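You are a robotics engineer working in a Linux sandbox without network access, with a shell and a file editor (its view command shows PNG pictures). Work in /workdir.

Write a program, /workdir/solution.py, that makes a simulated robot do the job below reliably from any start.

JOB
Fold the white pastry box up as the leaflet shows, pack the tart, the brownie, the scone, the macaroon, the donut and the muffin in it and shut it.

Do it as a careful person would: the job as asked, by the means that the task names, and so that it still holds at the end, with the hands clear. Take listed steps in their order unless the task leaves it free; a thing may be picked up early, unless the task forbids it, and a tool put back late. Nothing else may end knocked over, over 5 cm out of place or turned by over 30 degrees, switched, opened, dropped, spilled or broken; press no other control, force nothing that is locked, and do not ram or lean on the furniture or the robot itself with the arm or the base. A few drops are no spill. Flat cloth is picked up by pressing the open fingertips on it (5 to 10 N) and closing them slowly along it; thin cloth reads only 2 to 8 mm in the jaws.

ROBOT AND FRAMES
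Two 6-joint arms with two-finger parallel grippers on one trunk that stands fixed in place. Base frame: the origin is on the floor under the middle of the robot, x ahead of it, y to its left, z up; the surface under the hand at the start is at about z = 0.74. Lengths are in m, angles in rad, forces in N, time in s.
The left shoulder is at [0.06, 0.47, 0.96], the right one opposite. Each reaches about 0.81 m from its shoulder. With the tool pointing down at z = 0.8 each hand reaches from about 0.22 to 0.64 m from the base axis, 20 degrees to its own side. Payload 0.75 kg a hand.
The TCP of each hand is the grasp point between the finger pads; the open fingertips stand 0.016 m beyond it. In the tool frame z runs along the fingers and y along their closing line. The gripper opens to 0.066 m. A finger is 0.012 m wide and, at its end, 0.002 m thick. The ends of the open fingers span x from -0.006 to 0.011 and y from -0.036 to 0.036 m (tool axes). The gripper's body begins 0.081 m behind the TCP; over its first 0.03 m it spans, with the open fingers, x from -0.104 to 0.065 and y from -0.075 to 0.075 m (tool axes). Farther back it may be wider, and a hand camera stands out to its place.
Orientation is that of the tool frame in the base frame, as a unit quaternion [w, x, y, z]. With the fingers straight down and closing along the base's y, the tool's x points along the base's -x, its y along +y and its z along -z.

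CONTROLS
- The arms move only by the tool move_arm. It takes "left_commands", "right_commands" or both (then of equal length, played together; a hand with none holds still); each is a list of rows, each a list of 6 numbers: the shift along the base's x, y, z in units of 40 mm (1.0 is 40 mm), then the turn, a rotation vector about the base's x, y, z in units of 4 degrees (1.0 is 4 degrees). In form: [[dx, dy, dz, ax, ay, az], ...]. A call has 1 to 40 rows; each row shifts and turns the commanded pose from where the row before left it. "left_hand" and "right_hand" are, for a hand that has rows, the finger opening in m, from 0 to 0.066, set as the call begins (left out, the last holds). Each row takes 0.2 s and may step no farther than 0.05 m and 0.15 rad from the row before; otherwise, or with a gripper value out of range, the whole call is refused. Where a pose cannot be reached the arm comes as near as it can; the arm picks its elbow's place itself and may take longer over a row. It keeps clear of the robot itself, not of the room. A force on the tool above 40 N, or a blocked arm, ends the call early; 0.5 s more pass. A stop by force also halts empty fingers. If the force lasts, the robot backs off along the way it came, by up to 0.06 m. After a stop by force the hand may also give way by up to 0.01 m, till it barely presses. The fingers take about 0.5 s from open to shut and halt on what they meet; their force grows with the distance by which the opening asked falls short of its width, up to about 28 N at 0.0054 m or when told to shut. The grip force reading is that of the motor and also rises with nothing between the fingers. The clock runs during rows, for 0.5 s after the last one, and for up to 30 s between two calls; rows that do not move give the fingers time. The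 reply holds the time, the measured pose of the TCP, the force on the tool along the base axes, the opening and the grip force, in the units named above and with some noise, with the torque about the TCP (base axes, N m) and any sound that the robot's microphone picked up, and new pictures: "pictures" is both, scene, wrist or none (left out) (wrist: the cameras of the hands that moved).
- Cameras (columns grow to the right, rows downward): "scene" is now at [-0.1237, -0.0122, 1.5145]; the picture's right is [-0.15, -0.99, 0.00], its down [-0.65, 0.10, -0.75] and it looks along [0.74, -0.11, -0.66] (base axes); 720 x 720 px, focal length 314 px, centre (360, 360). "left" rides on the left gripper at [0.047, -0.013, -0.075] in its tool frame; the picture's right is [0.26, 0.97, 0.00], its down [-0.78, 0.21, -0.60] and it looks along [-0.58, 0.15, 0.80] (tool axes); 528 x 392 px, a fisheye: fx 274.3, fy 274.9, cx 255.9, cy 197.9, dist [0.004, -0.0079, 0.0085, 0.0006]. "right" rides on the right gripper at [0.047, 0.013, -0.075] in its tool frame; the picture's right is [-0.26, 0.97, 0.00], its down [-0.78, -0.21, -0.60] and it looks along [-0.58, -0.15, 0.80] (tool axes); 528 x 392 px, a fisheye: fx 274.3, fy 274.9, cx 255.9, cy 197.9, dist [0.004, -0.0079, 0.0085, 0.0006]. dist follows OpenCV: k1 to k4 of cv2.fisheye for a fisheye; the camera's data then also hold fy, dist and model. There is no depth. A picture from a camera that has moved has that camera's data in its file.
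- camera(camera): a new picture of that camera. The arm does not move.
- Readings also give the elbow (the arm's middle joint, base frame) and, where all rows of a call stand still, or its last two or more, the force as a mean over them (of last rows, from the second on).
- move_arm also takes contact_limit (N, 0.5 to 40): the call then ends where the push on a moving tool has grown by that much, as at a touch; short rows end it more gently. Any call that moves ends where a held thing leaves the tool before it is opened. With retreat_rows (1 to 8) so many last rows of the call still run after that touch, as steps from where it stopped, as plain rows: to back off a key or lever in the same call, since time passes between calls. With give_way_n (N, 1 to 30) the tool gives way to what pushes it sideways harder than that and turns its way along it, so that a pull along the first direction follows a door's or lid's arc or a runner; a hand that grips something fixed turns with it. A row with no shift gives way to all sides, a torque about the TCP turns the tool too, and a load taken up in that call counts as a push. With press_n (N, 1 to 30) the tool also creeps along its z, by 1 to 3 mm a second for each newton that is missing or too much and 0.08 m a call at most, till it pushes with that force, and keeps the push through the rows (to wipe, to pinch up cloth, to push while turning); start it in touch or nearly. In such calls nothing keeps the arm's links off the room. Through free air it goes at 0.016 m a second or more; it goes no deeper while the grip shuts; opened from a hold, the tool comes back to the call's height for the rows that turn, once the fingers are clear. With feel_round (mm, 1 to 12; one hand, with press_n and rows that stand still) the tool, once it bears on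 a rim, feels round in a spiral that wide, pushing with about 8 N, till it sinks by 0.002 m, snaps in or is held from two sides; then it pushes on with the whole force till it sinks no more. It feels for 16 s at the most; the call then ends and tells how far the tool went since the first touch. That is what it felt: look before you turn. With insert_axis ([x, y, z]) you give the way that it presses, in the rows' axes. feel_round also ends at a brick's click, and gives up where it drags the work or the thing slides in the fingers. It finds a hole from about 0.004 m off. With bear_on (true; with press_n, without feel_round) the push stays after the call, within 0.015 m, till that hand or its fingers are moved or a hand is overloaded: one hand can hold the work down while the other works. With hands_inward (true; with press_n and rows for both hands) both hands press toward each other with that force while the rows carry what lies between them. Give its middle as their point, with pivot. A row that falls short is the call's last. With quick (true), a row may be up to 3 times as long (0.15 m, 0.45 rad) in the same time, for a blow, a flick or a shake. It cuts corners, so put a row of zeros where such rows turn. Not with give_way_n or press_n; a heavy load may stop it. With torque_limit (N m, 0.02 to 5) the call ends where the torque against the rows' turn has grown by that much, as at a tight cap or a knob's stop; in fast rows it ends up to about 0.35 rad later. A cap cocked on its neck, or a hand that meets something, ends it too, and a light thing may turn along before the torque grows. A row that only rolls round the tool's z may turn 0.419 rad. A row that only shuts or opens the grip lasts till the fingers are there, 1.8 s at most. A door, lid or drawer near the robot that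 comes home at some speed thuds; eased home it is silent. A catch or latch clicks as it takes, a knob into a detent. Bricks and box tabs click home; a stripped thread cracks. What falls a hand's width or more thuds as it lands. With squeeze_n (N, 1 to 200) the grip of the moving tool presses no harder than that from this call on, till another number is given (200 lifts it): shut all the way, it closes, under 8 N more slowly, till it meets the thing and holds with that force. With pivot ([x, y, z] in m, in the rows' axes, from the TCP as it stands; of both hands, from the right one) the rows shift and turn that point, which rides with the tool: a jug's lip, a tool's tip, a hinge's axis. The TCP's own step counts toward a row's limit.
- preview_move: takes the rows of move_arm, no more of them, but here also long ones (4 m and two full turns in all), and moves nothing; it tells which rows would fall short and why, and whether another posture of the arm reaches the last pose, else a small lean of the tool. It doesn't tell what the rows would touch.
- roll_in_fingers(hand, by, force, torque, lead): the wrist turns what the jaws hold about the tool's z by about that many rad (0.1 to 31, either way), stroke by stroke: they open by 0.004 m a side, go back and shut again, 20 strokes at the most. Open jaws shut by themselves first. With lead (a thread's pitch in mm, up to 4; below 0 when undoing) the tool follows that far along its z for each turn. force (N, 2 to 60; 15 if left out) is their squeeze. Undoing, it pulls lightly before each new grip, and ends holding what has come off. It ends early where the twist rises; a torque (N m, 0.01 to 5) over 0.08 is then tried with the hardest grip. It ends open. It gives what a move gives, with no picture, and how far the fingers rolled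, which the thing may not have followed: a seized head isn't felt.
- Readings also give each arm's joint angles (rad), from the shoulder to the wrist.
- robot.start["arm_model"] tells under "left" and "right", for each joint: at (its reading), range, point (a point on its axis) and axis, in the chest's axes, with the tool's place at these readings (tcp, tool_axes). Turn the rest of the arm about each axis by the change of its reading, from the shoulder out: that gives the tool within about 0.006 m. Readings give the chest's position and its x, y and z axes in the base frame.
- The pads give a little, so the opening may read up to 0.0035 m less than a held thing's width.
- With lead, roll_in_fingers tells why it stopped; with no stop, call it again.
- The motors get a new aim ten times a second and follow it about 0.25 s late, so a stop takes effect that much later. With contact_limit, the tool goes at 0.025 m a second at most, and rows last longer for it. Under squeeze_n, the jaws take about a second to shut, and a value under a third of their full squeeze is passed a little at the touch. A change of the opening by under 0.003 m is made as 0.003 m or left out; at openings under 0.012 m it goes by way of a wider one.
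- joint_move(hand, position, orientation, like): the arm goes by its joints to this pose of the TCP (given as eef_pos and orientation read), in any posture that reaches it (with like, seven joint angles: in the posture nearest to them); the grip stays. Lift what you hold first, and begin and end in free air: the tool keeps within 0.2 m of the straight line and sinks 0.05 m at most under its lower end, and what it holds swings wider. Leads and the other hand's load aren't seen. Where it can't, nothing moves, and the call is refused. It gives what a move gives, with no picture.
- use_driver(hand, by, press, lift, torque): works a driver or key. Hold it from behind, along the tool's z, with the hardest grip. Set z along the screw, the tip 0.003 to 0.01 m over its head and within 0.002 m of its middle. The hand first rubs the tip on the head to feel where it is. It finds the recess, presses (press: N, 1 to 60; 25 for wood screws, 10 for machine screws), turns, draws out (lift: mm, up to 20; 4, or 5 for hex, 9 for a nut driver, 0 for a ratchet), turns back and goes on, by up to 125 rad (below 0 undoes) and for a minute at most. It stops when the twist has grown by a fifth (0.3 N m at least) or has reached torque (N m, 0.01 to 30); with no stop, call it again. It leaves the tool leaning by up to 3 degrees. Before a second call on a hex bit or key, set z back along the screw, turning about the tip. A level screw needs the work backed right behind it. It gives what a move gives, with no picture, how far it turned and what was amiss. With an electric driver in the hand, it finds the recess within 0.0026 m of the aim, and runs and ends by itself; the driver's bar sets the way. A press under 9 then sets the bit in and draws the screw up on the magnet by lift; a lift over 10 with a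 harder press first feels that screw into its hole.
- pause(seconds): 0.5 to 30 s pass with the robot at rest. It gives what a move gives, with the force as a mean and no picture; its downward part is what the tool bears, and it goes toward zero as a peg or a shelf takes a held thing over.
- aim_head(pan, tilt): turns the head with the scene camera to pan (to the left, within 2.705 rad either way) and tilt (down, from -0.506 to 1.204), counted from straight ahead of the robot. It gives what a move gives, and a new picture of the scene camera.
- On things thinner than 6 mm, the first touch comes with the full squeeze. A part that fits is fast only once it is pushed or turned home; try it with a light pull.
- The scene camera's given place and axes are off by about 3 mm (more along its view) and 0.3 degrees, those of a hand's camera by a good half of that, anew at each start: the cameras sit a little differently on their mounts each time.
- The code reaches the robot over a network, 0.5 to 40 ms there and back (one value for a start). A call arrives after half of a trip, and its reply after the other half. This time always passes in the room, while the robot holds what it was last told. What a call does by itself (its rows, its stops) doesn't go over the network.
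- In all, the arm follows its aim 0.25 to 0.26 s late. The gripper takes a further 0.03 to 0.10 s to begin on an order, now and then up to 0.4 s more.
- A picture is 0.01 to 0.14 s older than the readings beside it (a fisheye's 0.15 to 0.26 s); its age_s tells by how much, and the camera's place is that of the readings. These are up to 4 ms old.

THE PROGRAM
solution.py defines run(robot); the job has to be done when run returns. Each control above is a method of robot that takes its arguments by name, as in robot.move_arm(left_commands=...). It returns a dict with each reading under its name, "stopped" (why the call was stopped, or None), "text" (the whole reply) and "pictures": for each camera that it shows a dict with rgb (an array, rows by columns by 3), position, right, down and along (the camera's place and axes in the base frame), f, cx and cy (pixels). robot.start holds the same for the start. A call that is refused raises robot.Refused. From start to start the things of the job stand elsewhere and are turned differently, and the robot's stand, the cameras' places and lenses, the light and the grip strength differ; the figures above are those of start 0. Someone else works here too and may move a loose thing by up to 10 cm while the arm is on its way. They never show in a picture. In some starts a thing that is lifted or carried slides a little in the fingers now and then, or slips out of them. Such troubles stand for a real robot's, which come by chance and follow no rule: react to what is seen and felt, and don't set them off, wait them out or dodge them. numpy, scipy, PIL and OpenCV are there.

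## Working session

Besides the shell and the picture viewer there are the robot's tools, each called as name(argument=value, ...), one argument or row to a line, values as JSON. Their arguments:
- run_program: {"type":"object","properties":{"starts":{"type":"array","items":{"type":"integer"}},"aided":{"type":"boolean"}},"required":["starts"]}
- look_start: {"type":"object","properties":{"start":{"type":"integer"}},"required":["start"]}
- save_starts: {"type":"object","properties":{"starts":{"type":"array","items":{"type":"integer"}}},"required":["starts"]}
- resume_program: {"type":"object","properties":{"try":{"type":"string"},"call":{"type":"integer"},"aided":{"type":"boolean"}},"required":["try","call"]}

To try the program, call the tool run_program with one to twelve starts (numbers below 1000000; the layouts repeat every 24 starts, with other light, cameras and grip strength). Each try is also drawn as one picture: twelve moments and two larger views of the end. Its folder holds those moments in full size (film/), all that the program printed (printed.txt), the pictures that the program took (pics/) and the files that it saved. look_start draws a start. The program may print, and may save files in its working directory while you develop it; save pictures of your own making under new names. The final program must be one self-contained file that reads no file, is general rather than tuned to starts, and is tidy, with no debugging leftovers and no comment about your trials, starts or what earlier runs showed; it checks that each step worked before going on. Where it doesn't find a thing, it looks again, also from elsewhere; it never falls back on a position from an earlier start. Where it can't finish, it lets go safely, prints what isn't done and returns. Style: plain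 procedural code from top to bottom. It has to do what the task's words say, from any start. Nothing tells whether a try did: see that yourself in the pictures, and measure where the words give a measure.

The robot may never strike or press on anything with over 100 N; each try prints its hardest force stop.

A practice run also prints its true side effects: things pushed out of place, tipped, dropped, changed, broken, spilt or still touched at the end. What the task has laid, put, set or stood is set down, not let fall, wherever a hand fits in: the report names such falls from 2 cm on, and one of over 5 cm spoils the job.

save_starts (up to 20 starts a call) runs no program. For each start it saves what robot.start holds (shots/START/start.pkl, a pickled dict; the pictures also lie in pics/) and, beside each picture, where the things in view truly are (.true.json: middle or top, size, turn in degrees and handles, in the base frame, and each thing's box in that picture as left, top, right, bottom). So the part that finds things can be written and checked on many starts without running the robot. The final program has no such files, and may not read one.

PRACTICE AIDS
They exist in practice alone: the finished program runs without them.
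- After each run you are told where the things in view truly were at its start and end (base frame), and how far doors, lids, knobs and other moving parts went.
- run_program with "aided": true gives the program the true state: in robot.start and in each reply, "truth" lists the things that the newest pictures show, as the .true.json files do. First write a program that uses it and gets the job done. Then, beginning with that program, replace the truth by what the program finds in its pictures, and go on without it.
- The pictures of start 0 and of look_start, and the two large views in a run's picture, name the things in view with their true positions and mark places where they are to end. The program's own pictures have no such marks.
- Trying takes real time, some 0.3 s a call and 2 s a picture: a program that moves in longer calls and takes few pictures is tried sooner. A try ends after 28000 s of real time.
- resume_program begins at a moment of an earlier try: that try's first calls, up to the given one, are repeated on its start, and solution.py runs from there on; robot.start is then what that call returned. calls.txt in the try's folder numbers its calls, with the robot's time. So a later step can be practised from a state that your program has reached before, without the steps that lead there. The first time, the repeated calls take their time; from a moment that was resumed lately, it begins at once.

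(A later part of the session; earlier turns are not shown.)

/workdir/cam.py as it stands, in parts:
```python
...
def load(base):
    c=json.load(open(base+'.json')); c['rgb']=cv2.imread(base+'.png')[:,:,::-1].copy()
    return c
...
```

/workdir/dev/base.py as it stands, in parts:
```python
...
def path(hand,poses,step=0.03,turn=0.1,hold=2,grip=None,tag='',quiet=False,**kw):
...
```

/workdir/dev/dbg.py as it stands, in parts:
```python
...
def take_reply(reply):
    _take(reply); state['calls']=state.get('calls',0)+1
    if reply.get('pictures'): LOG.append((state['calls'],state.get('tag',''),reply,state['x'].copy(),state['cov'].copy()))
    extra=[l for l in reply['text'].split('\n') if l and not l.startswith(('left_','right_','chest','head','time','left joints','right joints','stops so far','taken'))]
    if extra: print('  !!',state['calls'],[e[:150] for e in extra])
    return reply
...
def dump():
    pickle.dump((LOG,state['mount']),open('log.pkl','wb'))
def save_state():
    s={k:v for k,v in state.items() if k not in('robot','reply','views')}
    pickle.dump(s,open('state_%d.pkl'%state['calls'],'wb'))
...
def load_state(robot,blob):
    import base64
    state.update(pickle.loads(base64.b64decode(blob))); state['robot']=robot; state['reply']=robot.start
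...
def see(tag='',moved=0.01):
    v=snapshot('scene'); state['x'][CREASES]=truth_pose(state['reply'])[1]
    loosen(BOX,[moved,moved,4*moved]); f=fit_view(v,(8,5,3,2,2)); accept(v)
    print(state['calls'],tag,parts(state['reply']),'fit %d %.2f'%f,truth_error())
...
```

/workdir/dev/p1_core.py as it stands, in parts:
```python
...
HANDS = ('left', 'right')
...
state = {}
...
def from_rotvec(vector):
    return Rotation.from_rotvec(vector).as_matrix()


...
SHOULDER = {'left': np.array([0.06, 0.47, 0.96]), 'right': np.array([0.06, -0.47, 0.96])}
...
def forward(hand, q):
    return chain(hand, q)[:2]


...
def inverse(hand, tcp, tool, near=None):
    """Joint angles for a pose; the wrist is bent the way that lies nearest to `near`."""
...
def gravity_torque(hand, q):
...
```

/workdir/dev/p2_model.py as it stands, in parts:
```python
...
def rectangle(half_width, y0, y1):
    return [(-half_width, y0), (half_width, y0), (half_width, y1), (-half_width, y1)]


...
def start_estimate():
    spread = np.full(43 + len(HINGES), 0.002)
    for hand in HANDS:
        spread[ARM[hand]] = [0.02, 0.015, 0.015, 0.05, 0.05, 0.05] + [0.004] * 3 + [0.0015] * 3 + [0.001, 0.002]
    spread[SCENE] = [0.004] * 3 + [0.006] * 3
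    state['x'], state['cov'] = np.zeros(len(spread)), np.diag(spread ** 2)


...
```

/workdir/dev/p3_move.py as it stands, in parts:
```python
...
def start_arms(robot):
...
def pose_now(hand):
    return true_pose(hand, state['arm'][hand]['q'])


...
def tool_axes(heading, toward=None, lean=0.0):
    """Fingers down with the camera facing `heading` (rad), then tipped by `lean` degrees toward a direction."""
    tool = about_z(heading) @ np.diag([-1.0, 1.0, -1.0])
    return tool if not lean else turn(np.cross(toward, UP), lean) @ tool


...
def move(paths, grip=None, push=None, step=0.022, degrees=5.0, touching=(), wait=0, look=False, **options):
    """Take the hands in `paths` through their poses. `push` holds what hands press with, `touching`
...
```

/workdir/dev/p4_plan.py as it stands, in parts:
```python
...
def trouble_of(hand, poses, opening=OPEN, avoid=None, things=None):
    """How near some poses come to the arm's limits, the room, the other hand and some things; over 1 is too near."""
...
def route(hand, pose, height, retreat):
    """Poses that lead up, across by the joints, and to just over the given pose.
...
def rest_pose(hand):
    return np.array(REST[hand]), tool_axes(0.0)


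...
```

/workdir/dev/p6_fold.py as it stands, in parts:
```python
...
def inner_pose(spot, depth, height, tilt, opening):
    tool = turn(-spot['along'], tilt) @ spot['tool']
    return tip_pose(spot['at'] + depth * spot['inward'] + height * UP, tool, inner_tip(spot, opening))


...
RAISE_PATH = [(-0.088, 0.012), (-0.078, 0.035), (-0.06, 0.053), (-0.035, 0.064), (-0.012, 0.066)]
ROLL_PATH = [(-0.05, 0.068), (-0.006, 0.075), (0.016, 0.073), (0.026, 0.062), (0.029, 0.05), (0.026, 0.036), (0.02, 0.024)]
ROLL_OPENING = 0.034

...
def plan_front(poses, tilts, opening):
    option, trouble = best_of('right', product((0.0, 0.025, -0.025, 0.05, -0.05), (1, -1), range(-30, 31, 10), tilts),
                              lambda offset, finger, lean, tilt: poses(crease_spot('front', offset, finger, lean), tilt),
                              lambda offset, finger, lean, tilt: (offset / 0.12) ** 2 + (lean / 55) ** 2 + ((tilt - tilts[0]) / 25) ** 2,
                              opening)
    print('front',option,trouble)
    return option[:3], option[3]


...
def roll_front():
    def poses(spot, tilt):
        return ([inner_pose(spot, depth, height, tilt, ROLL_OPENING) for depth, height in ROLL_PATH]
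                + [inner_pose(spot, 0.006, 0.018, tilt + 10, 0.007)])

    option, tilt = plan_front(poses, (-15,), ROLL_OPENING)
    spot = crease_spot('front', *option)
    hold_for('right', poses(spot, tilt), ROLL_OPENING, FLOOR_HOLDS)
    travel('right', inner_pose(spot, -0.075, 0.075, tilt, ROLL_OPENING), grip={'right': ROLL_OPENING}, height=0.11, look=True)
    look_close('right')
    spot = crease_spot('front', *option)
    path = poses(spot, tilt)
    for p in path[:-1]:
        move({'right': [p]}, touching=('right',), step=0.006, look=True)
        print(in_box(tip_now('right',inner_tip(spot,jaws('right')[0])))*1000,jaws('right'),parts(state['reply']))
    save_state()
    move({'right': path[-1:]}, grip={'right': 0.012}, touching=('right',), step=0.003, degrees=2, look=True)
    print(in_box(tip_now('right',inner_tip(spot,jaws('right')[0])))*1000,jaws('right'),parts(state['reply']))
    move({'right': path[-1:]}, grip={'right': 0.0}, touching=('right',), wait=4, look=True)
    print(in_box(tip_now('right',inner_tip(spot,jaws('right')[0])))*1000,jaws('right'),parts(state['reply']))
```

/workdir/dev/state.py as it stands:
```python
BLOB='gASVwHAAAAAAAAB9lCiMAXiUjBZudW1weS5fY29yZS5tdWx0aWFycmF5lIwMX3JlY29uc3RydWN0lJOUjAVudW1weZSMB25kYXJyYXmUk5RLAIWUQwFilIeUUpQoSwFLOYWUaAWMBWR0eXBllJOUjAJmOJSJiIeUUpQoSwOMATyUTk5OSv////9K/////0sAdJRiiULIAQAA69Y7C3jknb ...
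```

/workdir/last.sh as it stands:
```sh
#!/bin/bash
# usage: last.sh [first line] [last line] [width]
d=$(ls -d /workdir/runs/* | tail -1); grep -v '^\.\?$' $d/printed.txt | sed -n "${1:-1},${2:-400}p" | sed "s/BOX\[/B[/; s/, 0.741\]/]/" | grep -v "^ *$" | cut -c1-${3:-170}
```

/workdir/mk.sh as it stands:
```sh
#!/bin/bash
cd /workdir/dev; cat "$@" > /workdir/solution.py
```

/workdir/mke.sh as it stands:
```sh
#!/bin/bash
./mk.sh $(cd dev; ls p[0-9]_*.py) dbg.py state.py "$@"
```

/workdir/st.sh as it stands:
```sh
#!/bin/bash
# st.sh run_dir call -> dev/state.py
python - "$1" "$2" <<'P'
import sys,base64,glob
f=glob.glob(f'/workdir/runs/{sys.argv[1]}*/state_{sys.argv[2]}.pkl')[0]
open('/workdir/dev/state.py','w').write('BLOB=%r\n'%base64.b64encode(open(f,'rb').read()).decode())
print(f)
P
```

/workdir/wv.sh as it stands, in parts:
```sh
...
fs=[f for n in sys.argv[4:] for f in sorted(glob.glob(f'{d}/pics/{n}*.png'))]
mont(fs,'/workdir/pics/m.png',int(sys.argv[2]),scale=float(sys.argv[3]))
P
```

```bash
cd /workdir && ./last.sh 1 90 200 | grep -v "look\|grasp"
```

```text
ear back ear- (0, 0) 0.39993579148235125
  end (0.0008, 30.9) B[0.405, 0.262, 0.742] -8 t0 | -back ear=151 | front=-1 | -side=86 | -front ear=-41 | +side=97 | +back ear=-42
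136 over B[0.409, 0.26] -5 t0 | front=-1 | -back ear=79 | -front ear=-41 | -side=92 | +front ear=-41 | +back ear=-42 share 0.87 [405.7 265.7 -84. ] [-2.9  5.9  5.3] []
ear front ear- (0, 0) 0.0
   hold [  59.9 -188.5   17.2] 0.7541872012972839 0.02586600955848692
  end (0.0008, 31.0) B[0.404, 0.259, 0.745] -4 t1 | -front ear=149 | inner=2 | wall top=1 | -side=84 | front=-2 | +front ear=-41 | -back ear=78 | +side=97 | back=-2
148 over B[0.405, 0.259] -5 t0 | -front ear=78 | front=-1 | +front ear=-41 | -side=92 | +side=97 | -back ear=78 share 0.89 [404.4 265.  -68.1] [-0.7  5.5 11.7] []
ear back ear+ (1, 0) 0.0
  end (0.0008, 31.0) B[0.406, 0.257, 0.744] -5 t0 | +back ear=151 | inner=2 | wall top=1 | +side=87 | front=-4 | +front ear=-41 | back=-1 | -front ear=78 | -back ear=78
156 over B[0.408, 0.259] -5 t0 | +back ear=81 | front=-1 | +front ear=-41 | +side=92 | -back ear=78 | -front ear=78 share 0.94 [406.  264.1 -84. ] [-2.   5.4 10.9] []
ear front ear+ (1, 10) 0.5695254857856284
   hold [  -4.1 -184.8   17.7] 0.22466067902533474 0.046658961923478647
  end (0.0008, 31.2) B[0.411, 0.258, 0.742] -6 t0 | +front ear=151 | +side=85 | -front ear=78 | +back ear=79 | -side=91 | back=-1
168 over B[0.413, 0.257] -6 t0 | +front ear=91 | -front ear=78 | +side=92 | -side=91 | +back ear=79 share 0.94 [ 410.7  262.5 -102.7] [-2.1  5.6  8.5] []
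176  B[0.417, 0.218] -5 t0 | -front ear=78 | +front ear=91 | -side=91 | +side=92 | -back ear=78 fit 350 0.96 [-1.1  5.3  8.6]
tip (-1, 0.05, 1, 20) 0.2024590094286857
   hold [  -0.4 -142.8   18.3] 0.34368995280785286 0.05261466419370611
B[0.41, 0.189, 0.814] -5 t44 | wall top=1 | front=44 | -side=90 | -back ear=78 | -front ear=88 | +front ear=91 | back=-5 (0.0008, 30.8)
190  B[0.413, 0.215] -6 t0 | -side=89 | wall top=1 | -back ear=78 | front=14 | +front ear=91 | -front ear=80 fit 249 0.93 [-1.   5.7  9.1]
front (-0.025, 1, 0, -32) 0.6290187754263803
   hold [ 4.5 15.9 17.3] 0.20714255186115915 0.0466197964504429
[ -32.1 -175.3   55.2] B[0.418, 0.22] -6 t0 | inner=5 | wall top=6 | front=32 | -front ear=80 | -side=85 | +side=92 | -back ear=78
[ -31.7 -159.6   62. ] B[0.418, 0.22] -6 t0 | inner=5 | wall top=6 | front=42 | -front ear=81 | -side=84 | +side=92 | -back ear=78
[ -30.  -132.6   72. ] B[0.418, 0.22] -6 t0 | inner=5 | wall top=6 | front=61 | -front ear=85 | -side=84 | +side=92 | -back ear=78
[ -29.3 -107.3   74. ] B[0.418, 0.22] -6 t0 | inner=4 | wall top=5 | front=80 | -front ear=88 | -side=84 | +side=92 | -back ear=78
B[0.418, 0.22] -6 t0 | inner=1 | -side=84 | +side=92 | wall top=1 | -back ear=78 | +back ear=78 | -front ear=79
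200  B[0.418, 0.22] -6 t0 | inner=1 | -side=84 | +side=92 | wall top=1 | -back ear=78 | +back ear=78 | -front ear=79 fit 284 0.87 [-1.3  4.9  8.6]
hook (0.0, 1, 0) 2.131605226462967
  !! 205 ['stopped in row 39 (left hand): the force on the tool passed its limit at 62 N (the readings are from after the stop); the commanded pose is now the me']
(0.0011, 30.8) B[0.421, 0.226] -6 t0 | inner=98 | +front ear=91 | -front ear=77 | +side=92 | -side=84 | +back ear=78
  !! 209 ['left hand out of reach, approached as far as the arm can: row 4 (row 4: joint 6 at its end (1 is at the shoulder); short by 0.004 m and 0.07 rad)']
(0.0008, 31.4) B[0.425, 0.222] -8 t0 | inner=116 | +front ear=91 | -front ear=77 | +side=92 | -side=84 | +back ear=78
  !! 210 ['left hand out of reach, approached as far as the arm can: row 1 (row 1: joint 6 at its end (1 is at the shoulder); short by 0.018 m and 0.07 rad)']
(0.0008, 31.2) B[0.424, 0.221] -8 t0 | inner=117 | +front ear=91 | -front ear=77 | +side=92 | -side=84 | +back ear=78
  !! 211 ['left hand out of reach, approached as far as the arm can: row 1 (row 1: joint 6 at its end (1 is at the shoulder); short by 0.009 m and 0.14 rad)']
214  B[0.418, 0.241] -9 t0 | inner=62 | wall top=1 | front=11 | -front ear=77 | +front ear=91 | +side=92 | -side=84 | +back ear=78 fit 288 0.95 [-1.9  5.  10.3]
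220  B[0.422, 0.155] -8 t0 | -side=84 | +side=92 | +front ear=91 | -front ear=77 | front=14 | -back ear=78 | +back ear=78 fit 347 0.92 [-0.5  6.9 10.5]
226  B[0.418, 0.146] -8 t0 | -side=84 | +side=92 | +front ear=91 | -front ear=77 | -back ear=78 | +back ear=78 | front=14 fit 351 0.94 [-0.6  6.7 10.7]
232  B[0.415, 0.146] -8 t0 | -side=84 | +side=92 | +front ear=91 | -front ear=77 | -back ear=78 | +back ear=78 | front=14 fit 352 0.93 [-0.4  7.   9.7]
front (-0.025, 1, -20, -15) 0.7057930477373027
   hold [-0.7 23.3 18. ] 0.17162140065157444 0.05052482910573609
[ -39.5 -154.3   71.3] (0.034, 0.0) B[0.415, 0.145] -8 t0 | inner=61 | wall top=1 | -front ear=77 | front=14 | -side=84 | +side=92 | -back ear=78
[ -38.1 -107.9   75.6] (0.034, 0.1) B[0.415, 0.145] -8 t0 | -front ear=77 | inner=61 | wall top=1 | front=14 | -side=84 | +side=92 | -back ear=78
[-34.9 -83.5  72.8] (0.034, 0.1) B[0.415, 0.145] -8 t0 | -front ear=77 | inner=61 | front=14 | wall top=1 | -side=84 | +side=92 | -back ear=78
[-34.8 -73.5  61.3] (0.034, 0.1) B[0.415, 0.145] -8 t0 | -front ear=77 | front=14 | inner=61 | wall top=1 | -side=84 | +side=92 | -back ear=78
[-35.7 -71.3  49.1] (0.034, 0.0) B[0.415, 0.145] -8 t0 | -front ear=77 | front=14 | inner=61 | wall top=1 | -side=84 | +side=92 | -back ear=78
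[-38.3 -79.7  31.9] (0.034, 0.1) B[0.415, 0.145] -8 t0 | -front ear=77 | front=14 | wall top=1 | inner=61 | -side=84 | +side=92 | +front ear=91
[-37.4 -86.1  19.9] (0.034, 0.1) B[0.415, 0.145] -8 t0 | -front ear=77 | front=14 | wall top=1 | inner=61 | -side=84 | +side=92 | +front ear=91
[-28.4 -90.4  22.3] (0.0119, 0.5) B[0.415, 0.145] -8 t0 | -front ear=82 | front=14 | wall top=1 | inner=61 | +front ear=91 | -side=84 | +side=92
[-28.2 -98.2  22.4] (0.0, 23.7) B[0.415, 0.145] -8 t0 | -front ear=86 | front=14 | wall top=1 | inner=61 | +front ear=91 | -side=83 | +side=92
245  B[0.415, 0.145] -8 t0 | -front ear=86 | front=14 | wall top=1 | inner=61 | +front ear=91 | -side=83 | +side=92 fit 215 0.96 [ 0.2  6.5 10.3]
```

```bash
cd /workdir && python - <<'P'
s=open('dev/p6_fold.py').read()
s=s.replace("ROLL_PATH = [(-0.05, 0.068), (-0.006, 0.075), (0.016, 0.073), (0.026, 0.062), (0.029, 0.05), (0.026, 0.036), (0.02, 0.024)]\nROLL_OPENING = 0.034",
"ROLL_PATH = [(-0.075, 0.046), (-0.05, 0.054), (-0.03, 0.065), (-0.008, 0.07), (0.01, 0.068), (0.022, 0.061), (0.028, 0.05), (0.026, 0.036), (0.02, 0.024)]\nROLL_OPENING = 0.04")
s=s.replace("inner_pose(spot, -0.075, 0.075, tilt, ROLL_OPENING), grip","inner_pose(spot, -0.085, 0.065, tilt, ROLL_OPENING), grip")
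s=s.replace("product((0.0, 0.025, -0.025, 0.05, -0.05), (1, -1), range(-30, 31, 10), tilts)","product((0.0, 0.012, -0.012), (1, -1), range(-30, 31, 10), tilts)")
open('dev/p6_fold.py','w').write(s)
P
cat > dev/e18.py <<'E'
def run(robot):
    load_state(robot,BLOB)
    roll_front(); see(); save_state()
    print(' '*3500)
E
ls runs/045_start5/*.pkl; ./st.sh 045 232; ./mke.sh e18.py
```

```text
runs/045_start5/state_168.pkl
runs/045_start5/state_176.pkl
runs/045_start5/state_190.pkl
runs/045_start5/state_200.pkl
runs/045_start5/state_214.pkl
runs/045_start5/state_232.pkl
runs/045_start5/state_242.pkl
runs/045_start5/state_245.pkl
/workdir/runs/045_start5/state_232.pkl
```

resume_program(
  try="045_start5",
  call=232,
  aided=true,
)

```text
start 5: the program ran to its end; ended at 452 s after 15 calls; force stops 2, the hardest at 62 N; side effects: tart box is still touched; tart box inner is still touched; picture: runs/046_start5/film.png
truly, at the start (base frame, m): white pastry box middle [0.415, 0.226, 0.741], turned -4.0 degrees; tart middle [0.314, -0.241, 0.751], turned -155.0 degrees; white pastry box inside top [0.415, 0.227, 0.742], turned -4.0 degrees; brownie middle [0.333, -0.323, 0.751], turned -35.0 degrees; scone middle [0.337, -0.135, 0.753], turned -80.0 degrees; macaroon middle [0.547, -0.065, 0.754], turned -7.0 degrees; donut middle [0.428, -0.306, 0.75], turned 150.0 degrees; muffin middle [0.493, -0.182, 0.755], turned 65.0 degrees; white pastry box left front ear middle [0.28, 0.103, 0.741], turned to -0.0 degrees (shut 90.0, open 0.0); white pastry box front wall middle [0.406, 0.095, 0.741], turned to -0.0 degrees (shut 90.0, open 0.0); white pastry box wall top middle [0.405, 0.067, 0.741], turned to -0.0 degrees (shut 90.0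, open 0.0); white pastry box inner wall middle [0.403, 0.039, 0.741], turned to -0.0 degrees (shut 90.0, open 0.0); white pastry box left side middle [0.288, 0.234, 0.741], turned to 0.0 degrees (shut 90.0, open 0.0); white pastry box right front ear middle [0.533, 0.086, 0.741], turned to -0.0 degrees (shut 90.0, open 0.0); white pastry box right side middle [0.542, 0.217, 0.741], turned to 0.0 degrees (shut 90.0, open 0.0); white pastry box left back ear middle [0.298, 0.364, 0.741], turned to 0.0 degrees (shut 90.0, open 0.0)
truly, at the end (base frame, m): white pastry box middle [0.418, 0.148, 0.741], turned -7.0 degrees; tart middle [0.314, -0.241, 0.751], turned -155.0 degrees; white pastry box inside top [0.418, 0.149, 0.742], turned -7.0 degrees; brownie middle [0.333, -0.323, 0.751], turned -35.0 degrees; scone middle [0.337, -0.135, 0.753], turned -80.0 degrees; macaroon middle [0.547, -0.065, 0.754], turned -7.0 degrees; muffin middle [0.493, -0.182, 0.755], turned 65.0 degrees; white pastry box inner wall middle [0.405, 0.045, 0.792], turned to 108.1 degrees (shut 90.0, open 0.0); white pastry box wall top middle [0.402, 0.021, 0.79], turned to 7.9 degrees (shut 90.0, open 0.0); white pastry box front wall middle [0.403, 0.033, 0.764], turned to 63.4 degrees (shut 90.0, open 0.0); white pastry box left front ear middle [0.334, 0.066, 0.766], turned to 111.0 degrees (shut 90.0, open 0.0); white pastry box left side middle [0.318, 0.161, 0.767], turned to 91.3 degrees (shut 90.0, open 0.0); white pastry box right side middle [0.517, 0.136, 0.767], turned to 91.5 degrees (shut 90.0, open 0.0); white pastry box right front ear middle [0.477, 0.045, 0.766], turned to 104.4 degrees (shut 90.0, open 0.0); white pastry box back wall middle [0.434, 0.278, 0.741],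 turned to 0.0 degrees (shut 90.0, open 0.0); white pastry box left back ear middle [0.358, 0.265, 0.766], turned to 77.6 degrees (shut 90.0, open 0.0)
truly, parts that move: white pastry box left front ear turns from 90 (shut) to 0 (open) degrees: -0 at the start, -41.2 to 149.3 on the way, 111 at the end; white pastry box front wall turns from 90 (shut) to 0 (open) degrees: -0 at the start, -3.7 to 80.4 on the way, 63.4 at the end; white pastry box wall top turns from 90 (shut) to 0 (open) degrees: -0 at the start, -0.4 to 8.6 on the way, 7.9 at the end; white pastry box inner wall turns from 90 (shut) to 0 (open) degrees: -0 at the start, -0.4 to 116.7 on the way, 108.1 at the end; white pastry box left side turns from 90 (shut) to 0 (open) degrees: 0 at the start, 0 to 91.6 on the way, 91.3 at the end; white pastry box right front ear turns from 90 (shut) to 0 (open) degrees: -0 at the start, -41.1 to 151 on the way, 104.4 at the end; white pastry box right side turns from 90 (shut) to 0 (open) degrees: 0 at the start, 0 to 96.9 on the way, 91.5 at the end; white pastry box left back ear turns from 90 (shut) to 0 (open) degrees: 0 at the start, -37.4 to 151 on the way, 77.6 at the end
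```

```bash
cd /workdir && ./last.sh 1 90 200 | grep -v "look\|grasp"
```

```text
front (-0.012, 1, -30, -15) 0.6428562340351466
   hold [-0.4 21.8 18.3] 0.12775968263428686 0.04739702492317117
[ -32.7 -184.1   40.7] (0.04, 0.1) B[0.415, 0.146] -8 t0 | inner=61 | wall top=1 | front=14 | +side=92 | -side=84 | -front ear=77 | +back ear=78
[ -31.1 -157.5   48.2] (0.04, 0.1) B[0.415, 0.146] -8 t0 | inner=75 | wall top=2 | front=22 | -front ear=77 | +side=92 | -side=84 | +back ear=78
[ -28.7 -135.    56.7] (0.04, 0.1) B[0.415, 0.146] -8 t0 | inner=86 | wall top=4 | front=40 | -front ear=79 | +side=92 | -side=83 | +back ear=78
[ -26.9 -111.5   62. ] (0.0397, 0.1) B[0.415, 0.146] -8 t0 | wall top=6 | inner=92 | front=59 | -front ear=84 | +side=92 | -side=82 | +back ear=78
[-25.5 -91.6  60.1] (0.04, 0.1) B[0.415, 0.146] -8 t0 | inner=100 | wall top=7 | front=64 | -front ear=92 | +side=92 | -side=84 | +front ear=91
[-24.4 -79.2  58.4] (0.0408, 3.0) B[0.415, 0.146] -8 t0 | inner=110 | wall top=8 | front=49 | -front ear=95 | -side=90 | +side=92 | +front ear=91
[-23.1 -69.5  61.5] (0.0413, 4.2) B[0.415, 0.146] -8 t0 | inner=109 | wall top=8 | front=56 | -front ear=124 | -side=91 | +side=92 | +front ear=124
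[-23.5 -69.7  61.8] (0.041, 3.3) B[0.415, 0.146] -8 t0 | inner=109 | wall top=8 | front=56 | -front ear=126 | -side=91 | +side=92 | +front ear=126
[-23.8 -70.2  62.6] (0.0405, 1.4) B[0.415, 0.146] -8 t0 | inner=109 | wall top=8 | front=56 | -front ear=126 | -side=91 | +side=92 | -back ear=78
  !! 245 ['stopped in row 2 (right hand): the force on the tool passed its limit at 54 N (the readings are from after the stop); the commanded pose is now the me']
[-23.5 -75.3  61.9] (0.0335, 0.0) B[0.415, 0.146] -8 t0 | inner=108 | wall top=9 | front=58 | -front ear=89 | -side=91 | +side=92 | +front ear=89
[-14.8 -86.5  54.5] (0.0, 24.1) B[0.418, 0.148] -7 t0 | inner=108 | wall top=8 | front=63 | -front ear=111 | -side=91 | +side=92 | +front ear=104
247  B[0.418, 0.148] -7 t0 | inner=108 | wall top=8 | front=63 | -front ear=111 | -side=91 | +side=92 | +front ear=104 | -back ear=78 fit 257 0.96 [-0.6  6.8  9.5]
```

```bash
cd /workdir && ls runs/045_start5 | head -30; sed -n '200,207p' runs/045_start5/calls.txt | cut -c1-250; cat an_id.py | head -40
```

```text
calls.txt
film
film.png
pics
printed.txt
solution.py
state_168.pkl
state_176.pkl
state_190.pkl
state_200.pkl
state_214.pkl
state_232.pkl
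state_242.pkl
state_245.pkl
200 366.5 s camera
201 367.6 s move_arm
202 368.7 s move_arm
203 377.3 s move_arm
204 378.2 s move_arm
205 386.5 s move_arm
206 387.8 s move_arm
207 389.7 s move_arm
import sys,pickle; sys.path.insert(0,'dev')
from kin import *; from base import rot,Rot
from scipy.optimize import least_squares
np.set_printoptions(linewidth=200,precision=1,suppress=True)
def grav(h,q):
    p,R,o,a=chain(h,q); s,e,w=o[0],o[2],o[3]
    ms=[(0.8,s*0.4+e*0.6,1),(0.3,e*0.6+w*0.4,2),(0.5,e*0.15+w*0.85,3),(0.8,w+R[:,2]*0.1,5)]
    return np.array([sum(np.cross(c-o[j],[0,0,-9.81*m])@a[j] for m,c,k in ms if k>=j) for j in range(6)])
for st in (5,18):
  D=pickle.load(open(f'runs/007_start{st}/id.pkl','rb'))
  s0=pickle.load(open(f'shots/{st}/start.pkl','rb'))
  for h in ('left','right'):
    Q=np.array([read_q(d[4],h) for d in D]); C=np.array([d[1][h] for d in D]); Gv=np.array([grav(h,q) for q in Q])
    Ji=np.array([np.linalg.inv(jac(h,q)) for q in Q])
    E=(C-Q)*1000
    idx=np.array([i for i in range(3,len(D)) if D[i][2]==2])
    dq=Q[idx]-Q[idx-2]; sg=np.sign(dq)*(np.abs(dq)>0.005)
    def res(v):
        b=v[:6]; e=E[idx]+Ji[idx]@b; f0,f1,g1=v[6:].reshape(3,6)
        r=(e-sg*(f0+f1*np.abs(Gv[idx]))+g1*Gv[idx])*np.abs(sg)
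        return np.r_[r.ravel(),v[6:]*0.01]
    s=least_squares(res,np.zeros(24)); v=s.x; r=s.fun[:-18].reshape(-1,6)
    print(st,h,'bias',v[:6],'start err to DOWN',1000*(Rot.from_quat([0,1,0,0])*rot(s0[h+'_orientation']).inv()).as_rotvec())
    print('   f0',v[6:12],'f1',v[12:18],'g',v[18:],'sd',np.sqrt((r**2).sum(0)/np.abs(sg).sum(0)))
    print('   seg',[r[k*14:k*14+14].mean(0).round().tolist() for k in range(5)])
```

```bash
cd /workdir && cat > dev/e22.py <<'E'
def run(robot):
    start_estimate(); start_arms(robot); state['calls']=0
    rng=np.random.default_rng(int(robot.start['left_eef_pos'][0]*1e5)); D=[]
    for h in HANDS:
        tcp,tool=rest_pose(h); x,y,z,w=Rotation.from_matrix(tool).as_quat()
        r=take_reply(robot.joint_move(hand=h,position=tcp.tolist(),orientation=[w,x,y,z]))
        a=state['arm'][h]; print(h,(a['aim'][0]-tcp)*1000,(pose_now(h)[0]-tcp)*1000,np.round(a['q'],2)); a['aim']=(tcp,tool); a['goal']=pose_now(h)
    for k in range(9):
        P={}
        for h,s in (('left',1),('right',-1)):
            while True:
                p=np.array([rng.uniform(0.28,0.55),s*rng.uniform(0.13,0.45),rng.uniform(0.83,0.9)]); away=p-SHOULDER[h]; hd=np.arctan2(away[1],away[0])
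                d=hd+rng.uniform(-1.2,1.2); R=tool_axes(hd+rng.uniform(-1.3,1.3),np.array([np.cos(d),np.sin(d),0]),rng.uniform(0,45))
                if trouble_of(h,[(p,R)])<0.6 and np.hypot(*away[:2])>0.3+0.02*k: break
            P[h]=(p,R)
        paths={h:route(h,P[h],0.08,0)+[P[h]] for h in HANDS}
        for j in range(9):
            before={h:state['arm'][h]['q'].copy() for h in HANDS}
            ok=move(paths,step=0.04 if j==0 else rng.choice([0.004,0.01,0.02]),degrees=8 if j==0 else 5)
            for h in HANDS:
                a=state['arm'][h]; D.append((h,k,j,ok,before[h],a['q'].copy(),a['aim'],a['goal'],a['trim'].copy(),state['reply'][h+'_ft_force']))
            paths={h:[(P[h][0]+rng.uniform(-1,1,3)*0.012,from_rotvec(rng.normal(size=3)*0.03)@P[h][1])] for h in HANDS}
    pickle.dump(D,open('id.pkl','wb'))
    print(' '*3500)
E
./mke.sh e22.py
```

```text
(no output)
```

run_program(
  starts=[5,18,4],
  aided=true,
)

```text
start 5: the program ran to its end; ended at 118 s after 83 calls; force stops 0; side effects: none; picture: runs/047_start5/film.png
truly, at the start (base frame, m): white pastry box middle [0.415, 0.226, 0.741], turned -4.0 degrees; tart middle [0.314, -0.241, 0.751], turned -155.0 degrees; white pastry box inside top [0.415, 0.227, 0.742], turned -4.0 degrees; brownie middle [0.333, -0.323, 0.751], turned -35.0 degrees; scone middle [0.337, -0.135, 0.753], turned -80.0 degrees; macaroon middle [0.547, -0.065, 0.754], turned -7.0 degrees; donut middle [0.428, -0.306, 0.75], turned 150.0 degrees; muffin middle [0.493, -0.182, 0.755], turned 65.0 degrees; white pastry box left front ear middle [0.28, 0.103, 0.741], turned to -0.0 degrees (shut 90.0, open 0.0); white pastry box front wall middle [0.406, 0.095, 0.741], turned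 to -0.0 degrees (shut 90.0, open 0.0); white pastry box wall top middle [0.405, 0.067, 0.741], turned to -0.0 degrees (shut 90.0, open 0.0); white pastry box inner wall middle [0.403, 0.039, 0.741], turned to -0.0 degrees (shut 90.0, open 0.0); white pastry box left side middle [0.288, 0.234, 0.741], turned to 0.0 degrees (shut 90.0, open 0.0); white pastry box right front ear middle [0.533, 0.086, 0.741], turned to -0.0 degrees (shut 90.0, open 0.0); white pastry box right side middle [0.542, 0.217, 0.741], turned to 0.0 degrees (shut 90.0, open 0.0); white pastry box left back ear middle [0.298, 0.364, 0.741], turned to 0.0 degrees (shut 90.0, open 0.0)
truly, at the end (base frame, m): white pastry box middle [0.415, 0.226, 0.741], turned -4.0 degrees; tart middle [0.314, -0.241, 0.751], turned -155.0 degrees; white pastry box inside top [0.415, 0.227, 0.742], turned -4.0 degrees; brownie middle [0.333, -0.323, 0.751], turned -35.0 degrees; scone middle [0.337, -0.135, 0.753], turned -80.0 degrees; macaroon middle [0.547, -0.065, 0.754], turned -7.0 degrees; donut middle [0.428, -0.306, 0.75], turned 150.0 degrees; muffin middle [0.493, -0.182, 0.755], turned 65.0 degrees; white pastry box right back ear middle [0.551, 0.347, 0.741], turned to 0.0 degrees (shut 90.0, open 0.0); white pastry box right lid wing middle [0.551, 0.479, 0.741], turned to 0.0 degrees (shut 90.0, open 0.0); white pastry box back wall middle [0.424, 0.356, 0.741], turned to -0.0 degrees (shut 90.0, open 0.0); white pastry box lid middle [0.433, 0.483, 0.741], turned to 0.0 degrees (shut 90.0, open 0.0); white pastry box right side middle [0.542, 0.217, 0.741], turned to 0.0 degrees (shut 90.0, open 0.0); white pastry box inner wall middle [0.403, 0.039, 0.741], turned to -0.0 degrees (shut 90.0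, open 0.0); white pastry box wall top middle [0.405, 0.067, 0.741], turned to -0.0 degrees (shut 90.0, open 0.0); white pastry box right front ear middle [0.533, 0.086, 0.741], turned to -0.0 degrees (shut 90.0, open 0.0)
truly, parts that move: white pastry box left front ear turns from 90 (shut) to 0 (open) degrees: -0 at the start, -0 to -0 on the way, -0 at the end; white pastry box front wall turns from 90 (shut) to 0 (open) degrees: -0 at the start, -0 to -0 on the way, -0 at the end; white pastry box wall top turns from 90 (shut) to 0 (open) degrees: -0 at the start, -0 to -0 on the way, -0 at the end; white pastry box inner wall turns from 90 (shut) to 0 (open) degrees: -0 at the start, -0 to -0 on the way, -0 at the end; white pastry box left side turns from 90 (shut) to 0 (open) degrees: 0 at the start, 0 to 0 on the way, 0 at the end; white pastry box right front ear turns from 90 (shut) to 0 (open) degrees: -0 at the start, -0 to -0 on the way, -0 at the end; white pastry box right side turns from 90 (shut) to 0 (open) degrees: 0 at the start, 0 to 0 on the way, 0 at the end; white pastry box left back ear turns from 90 (shut) to 0 (open) degrees: 0 at the start, 0 to 0 on the way, 0 at the end

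start 18: the program ran to its end; ended at 127 s after 83 calls; force stops 0; side effects: none; picture: runs/047_start18/film.png
truly, at the start (base frame, m): white pastry box middle [0.449, 0.155, 0.741], turned -1.0 degrees; tart middle [0.446, -0.146, 0.751], turned -113.0 degrees; white pastry box inside top [0.449, 0.156, 0.742], turned -1.0 degrees; brownie middle [0.551, -0.204, 0.751], turned -156.0 degrees; scone middle [0.407, -0.273, 0.753], turned -18.0 degrees; macaroon middle [0.35, -0.109, 0.754], turned 70.0 degrees; donut middle [0.545, -0.098, 0.75], turned -6.0 degrees; muffin middle [0.433, -0.065, 0.756], turned -13.0 degrees; white pastry box front wall middle [0.448, 0.024, 0.741], turned to -0.0 degrees (shut 90.0, open 0.0); white pastry box left side middle [0.322, 0.156, 0.741], turned to 0.0 degrees (shut 90.0, open 0.0); white pastry box left front ear middle [0.321, 0.024, 0.741], turned to -0.0 degrees (shut 90.0, open 0.0); white pastry box wall top middle [0.448, -0.005, 0.741], turned to -0.0 degrees (shut 90.0, open 0.0); white pastry box inner wall middle [0.447, -0.032, 0.741], turned to -0.0 degrees (shut 90.0, open 0.0); white pastry box right side middle [0.577, 0.153, 0.741], turned to 0.0 degrees (shut 90.0, open 0.0); white pastry box back wall middle [0.451, 0.285, 0.741], turned to 0.0 degrees (shut 90.0, open 0.0); white pastry box right front ear middle [0.575, 0.022, 0.741], turned to -0.0 degrees (shut 90.0, open 0.0)
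truly, at the end (base frame, m): white pastry box middle [0.449, 0.155, 0.741], turned -1.0 degrees; tart middle [0.446, -0.146, 0.751], turned -113.0 degrees; white pastry box inside top [0.449, 0.156, 0.742], turned -1.0 degrees; brownie middle [0.551, -0.204, 0.751], turned -156.0 degrees; scone middle [0.407, -0.273, 0.753], turned -18.0 degrees; macaroon middle [0.35, -0.109, 0.754], turned 70.0 degrees; donut middle [0.545, -0.098, 0.75], turned -6.0 degrees; muffin middle [0.433, -0.065, 0.756], turned -13.0 degrees; white pastry box right back ear middle [0.578, 0.283, 0.741], turned to 0.0 degrees (shut 90.0, open 0.0); white pastry box back wall middle [0.451, 0.285, 0.741], turned to 0.0 degrees (shut 90.0, open 0.0); white pastry box right side middle [0.577, 0.153, 0.741], turned to 0.0 degrees (shut 90.0, open 0.0); white pastry box right lid wing middle [0.571, 0.415, 0.741], turned to 0.0 degrees (shut 90.0, open 0.0); white pastry box lid middle [0.452, 0.412, 0.741], turned to 0.0 degrees (shut 90.0, open 0.0); white pastry box inner wall middle [0.447, -0.032, 0.741], turned to -0.0 degrees (shut 90.0, open 0.0); white pastry box left back ear middle [0.324, 0.286, 0.741], turned to 0.0 degrees (shut 90.0, open 0.0); white pastry box wall top middle [0.448, -0.005, 0.741], turned to -0.0 degrees (shut 90.0, open 0.0)
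truly, parts that move: white pastry box front wall turns from 90 (shut) to 0 (open) degrees: -0 at the start, -0 to -0 on the way, -0 at the end; white pastry box left side turns from 90 (shut) to 0 (open) degrees: 0 at the start, 0 to 0 on the way, 0 at the end; white pastry box left front ear turns from 90 (shut) to 0 (open) degrees: -0 at the start, -0 to -0 on the way, -0 at the end; white pastry box wall top turns from 90 (shut) to 0 (open) degrees: -0 at the start, -0 to -0 on the way, -0 at the end; white pastry box inner wall turns from 90 (shut) to 0 (open) degrees: -0 at the start, -0 to -0 on the way, -0 at the end; white pastry box right side turns from 90 (shut) to 0 (open) degrees: 0 at the start, 0 to 0 on the way, 0 at the end; white pastry box back wall turns from 90 (shut) to 0 (open) degrees: 0 at the start, 0 to 0 on the way, 0 at the end; white pastry box right front ear turns from 90 (shut) to 0 (open) degrees: -0 at the start, -0 to -0 on the way, -0 at the end

start 4: the program ran to its end; ended at 122 s after 83 calls; force stops 0; side effects: none; picture: runs/047_start4/film.png
truly, at the start (base frame, m): white pastry box middle [0.429, 0.092, 0.741], turned 12.0 degrees; tart middle [0.271, -0.248, 0.751], turned -119.0 degrees; white pastry box inside top [0.428, 0.093, 0.742], turned 12.0 degrees; brownie middle [0.589, -0.189, 0.751], turned 77.0 degrees; scone middle [0.312, -0.168, 0.753], turned -68.0 degrees; macaroon middle [0.545, -0.302, 0.754], turned 117.0 degrees; donut middle [0.438, -0.232, 0.75], turned -126.0 degrees; muffin middle [0.416, -0.403, 0.755], turned 168.0 degrees; white pastry box left side middle [0.304, 0.066, 0.741], turned to 0.0 degrees (shut 90.0, open 0.0); white pastry box left front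 ear middle [0.331, -0.062, 0.741], turned to -0.0 degrees (shut 90.0, open 0.0); white pastry box inner wall middle [0.467, -0.091, 0.741], turned to -0.0 degrees (shut 90.0, open 0.0); white pastry box wall top middle [0.461, -0.064, 0.741], turned to -0.0 degrees (shut 90.0, open 0.0); white pastry box front wall middle [0.455, -0.036, 0.741], turned to -0.0 degrees (shut 90.0, open 0.0); white pastry box left back ear middle [0.278, 0.194, 0.741], turned to 0.0 degrees (shut 90.0, open 0.0); white pastry box back wall middle [0.402, 0.22, 0.741], turned to -0.0 degrees (shut 90.0, open 0.0); white pastry box right side middle [0.553, 0.118, 0.741], turned to 0.0 degrees (shut 90.0, open 0.0)
truly, at the end (base frame, m): white pastry box middle [0.429, 0.092, 0.741], turned 12.0 degrees; tart middle [0.271, -0.248, 0.751], turned -119.0 degrees; white pastry box inside top [0.428, 0.093, 0.742], turned 12.0 degrees; brownie middle [0.589, -0.189, 0.751], turned 77.0 degrees; scone middle [0.312, -0.168, 0.753], turned -68.0 degrees; macaroon middle [0.545, -0.302, 0.754], turned 117.0 degrees; donut middle [0.438, -0.232, 0.75], turned -126.0 degrees; muffin middle [0.416, -0.403, 0.755], turned 168.0 degrees; white pastry box right back ear middle [0.526, 0.245, 0.741], turned to 0.0 degrees (shut 90.0, open 0.0); white pastry box back wall middle [0.402, 0.22, 0.741], turned to -0.0 degrees (shut 90.0, open 0.0); white pastry box right lid wing middle [0.492, 0.372, 0.741], turned to 0.0 degrees (shut 90.0, open 0.0); white pastry box right side middle [0.553, 0.118, 0.741], turned to 0.0 degrees (shut 90.0, open 0.0); white pastry box inner wall middle [0.467, -0.091, 0.741], turned to -0.0 degrees (shut 90.0, open 0.0); white pastry box lid middle [0.376, 0.344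, 0.741], turned to 0.0 degrees (shut 90.0, open 0.0); white pastry box wall top middle [0.461, -0.064, 0.741], turned to -0.0 degrees (shut 90.0, open 0.0); white pastry box front wall middle [0.455, -0.036, 0.741], turned to -0.0 degrees (shut 90.0, open 0.0)
truly, parts that move: white pastry box left side turns from 90 (shut) to 0 (open) degrees: 0 at the start, 0 to 0 on the way, 0 at the end; white pastry box left front ear turns from 90 (shut) to 0 (open) degrees: -0 at the start, -0 to -0 on the way, -0 at the end; white pastry box inner wall turns from 90 (shut) to 0 (open) degrees: -0 at the start, -0 to -0 on the way, -0 at the end; white pastry box wall top turns from 90 (shut) to 0 (open) degrees: -0 at the start, -0 to -0 on the way, -0 at the end; white pastry box front wall turns from 90 (shut) to 0 (open) degrees: -0 at the start, -0 to -0 on the way, -0 at the end; white pastry box left back ear turns from 90 (shut) to 0 (open) degrees: 0 at the start, 0 to 0 on the way, 0 at the end; white pastry box back wall turns from 90 (shut) to 0 (open) degrees: -0 at the start, -0 to -0 on the way, -0 at the end; white pastry box right side turns from 90 (shut) to 0 (open) degrees: 0 at the start, 0 to 0 on the way, 0 at the end
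```

```bash
cd /workdir && cat runs/047_start*/printed.txt | grep -v '^ *$' | cut -c1-150; cat dev/p1_core.py dev/p2_model.py dev/p3_move.py dev/p4_plan.py > /tmp/lib.py; cat > an_f.py <<'E'
import sys,pickle; sys.path.insert(0,'/tmp')
from lib import *
np.set_printoptions(linewidth=200,precision=1,suppress=True)
import matplotlib; matplotlib.use('Agg'); import matplotlib.pyplot as plt
fig,ax=plt.subplots(6,4,figsize=(16,14)); row=0
for st in (5,18,4):
  D=pickle.load(open(f'runs/047_start{st}/id.pkl','rb'))
  for h in HANDS:
    d=[x for x in D if x[0]==h]
    Q=np.array([x[5] for x in d]); C=np.array([inverse(h,*x[6],x[5]) for x in d]); G=np.array([gravity_torque(h,q) for q in Q]); dq=Q-np.array([x[4] for x in d])
    E=np.array([forward(h,x[5])[0]-x[7][0] for x in d])*1000; J=np.array([x[2] for x in d])
    print(st,h,'ok',all(x[3] for x in d),'rms first',np.sqrt((E[J==0]**2).mean(0)),'second',np.sqrt((E[J==1]**2).mean(0)),'later',np.sqrt((E[J>1]**2).mean(0)),'max',np.abs(E).max(0))
    for c,j in enumerate((0,1,2,4)):
        ax[row,c].scatter(G[:,j] if j else Q[:,0],(C-Q)[:,j]*1000,c=np.where(J==0,0,np.clip(dq[:,j]/0.01,-1,1)),cmap='coolwarm',s=14,edgecolors='k',linewidths=0.3); ax[row,c].grid()
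    row+=1
plt.tight_layout(); plt.savefig('pics/m.png',dpi=70)
E
python an_f.py
```

```text
left [ 134.3 -323.1  -46.9] [ 1.1 -1.2 -4. ] [-0.2 -0.5  2.2 -0.   1.5 -0.2]
right [ 93.3 222.7  12.9] [ 0.7  1.4 -3.8] [ 0.2 -0.5  2.2  0.   1.5  0.2]
left [  19.3 -418.3   43.2] [ 1.4 -0.9 -3.7] [-0.2 -0.5  2.2 -0.   1.5 -0.2]
right [ 91.2 165.9  -2.5] [ 2.9  1.8 -3.3] [ 0.2 -0.5  2.2  0.   1.4  0.2]
left [  66.7 -319.1   34.4] [ 0.8 -1.4 -3. ] [-0.2 -0.5  2.2  0.   1.5 -0.2]
right [ 92.8 221.9  25.6] [ 1.1  0.9 -2.9] [ 0.2 -0.5  2.2 -0.   1.5  0.2]Traceback (most recent call last):
  File "/workdir/an_f.py", line 4, in <module>
    import matplotlib; matplotlib.use('Agg'); import matplotlib.pyplot as plt
    ^^^^^^^^^^^^^^^^^
ModuleNotFoundError: No module named 'matplotlib'
```

```bash
cd /workdir && cat > an_f.py <<'E'
import sys,pickle; sys.path.insert(0,'/tmp')
from lib import *
np.set_printoptions(linewidth=200,precision=1,suppress=True)
img=np.full((6*170,4*330,3),255,np.uint8); row=0
for st in (5,18,4):
  D=pickle.load(open(f'runs/047_start{st}/id.pkl','rb'))
  for h in HANDS:
    d=[x for x in D if x[0]==h]
    Q=np.array([x[5] for x in d]); C=np.array([inverse(h,*x[6],x[5]) for x in d]); G=np.array([gravity_torque(h,q) for q in Q]); dq=Q-np.array([x[4] for x in d])
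    E=np.array([forward(h,x[5])[0]-x[7][0] for x in d])*1000; J=np.array([x[2] for x in d])
    print(st,h,'ok',all(x[3] for x in d),'rms first',np.sqrt((E[J==0]**2).mean(0)),'second',np.sqrt((E[J==1]**2).mean(0)),'later',np.sqrt((E[J>1]**2).mean(0)),'max',np.abs(E).max(0))
    for c,j in enumerate((0,1,2,4)):
        X=G[:,j] if j else Q[:,0]; Y=(C-Q)[:,j]*1000; lo,hi=((-1.2,1.2),(2,10),(0,6),0,(-1,1))[j]; ylo,yhi=((-15,15),(-70,15),(-40,20),0,(-30,30))[j]
        cv2.rectangle(img,(c*330,row*170),(c*330+325,row*170+165),(0,0,0))
        for yy in range(-70,31,10):
            if ylo<yy<yhi: py=int(row*170+165-(yy-ylo)/(yhi-ylo)*165); cv2.line(img,(c*330,py),(c*330+325,py),(150,150,150) if yy==0 else (225,225,225))
        for x,y,s,jj in zip(X,Y,dq[:,j],J):
            col=(0,160,0) if jj==0 else (0,0,255) if s>0.004 else (255,0,0) if s<-0.004 else (150,150,150)
            cv2.circle(img,(int(c*330+(x-lo)/(hi-lo)*325),int(row*170+165-(y-ylo)/(yhi-ylo)*165)),2,col,-1)
    row+=1
cv2.imwrite('pics/m.png',img)
E
python an_f.py
```

```text
5 left ok True rms first [1.3 1.2 1. ] second [0.7 1.2 0.9] later [0.8 0.7 0.9] max [3.1 2.3 2. ]
5 right ok True rms first [1.2 1.  1.1] second [0.4 0.6 0.8] later [0.8 0.8 0.9] max [2.7 2.  2.4]
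18 left ok True rms first [1.2 0.7 0.9] second [0.6 0.5 0.4] later [0.6 0.6 0.8] max [2.4 1.4 3. ]
18 right ok True rms first [0.7 0.8 0.9] second [0.7 0.6 0.7] later [0.6 0.6 0.8] max [1.5 2.  2.3]
4 left ok True rms first [1.  0.5 0.7] second [0.6 0.5 1. ] later [0.6 0.6 0.9] max [1.9 1.3 2.5]
4 right ok True rms first [0.8 0.5 1.1] second [0.6 0.7 0.9] later [0.6 0.5 0.8] max [1.9 1.9 2.3]
```

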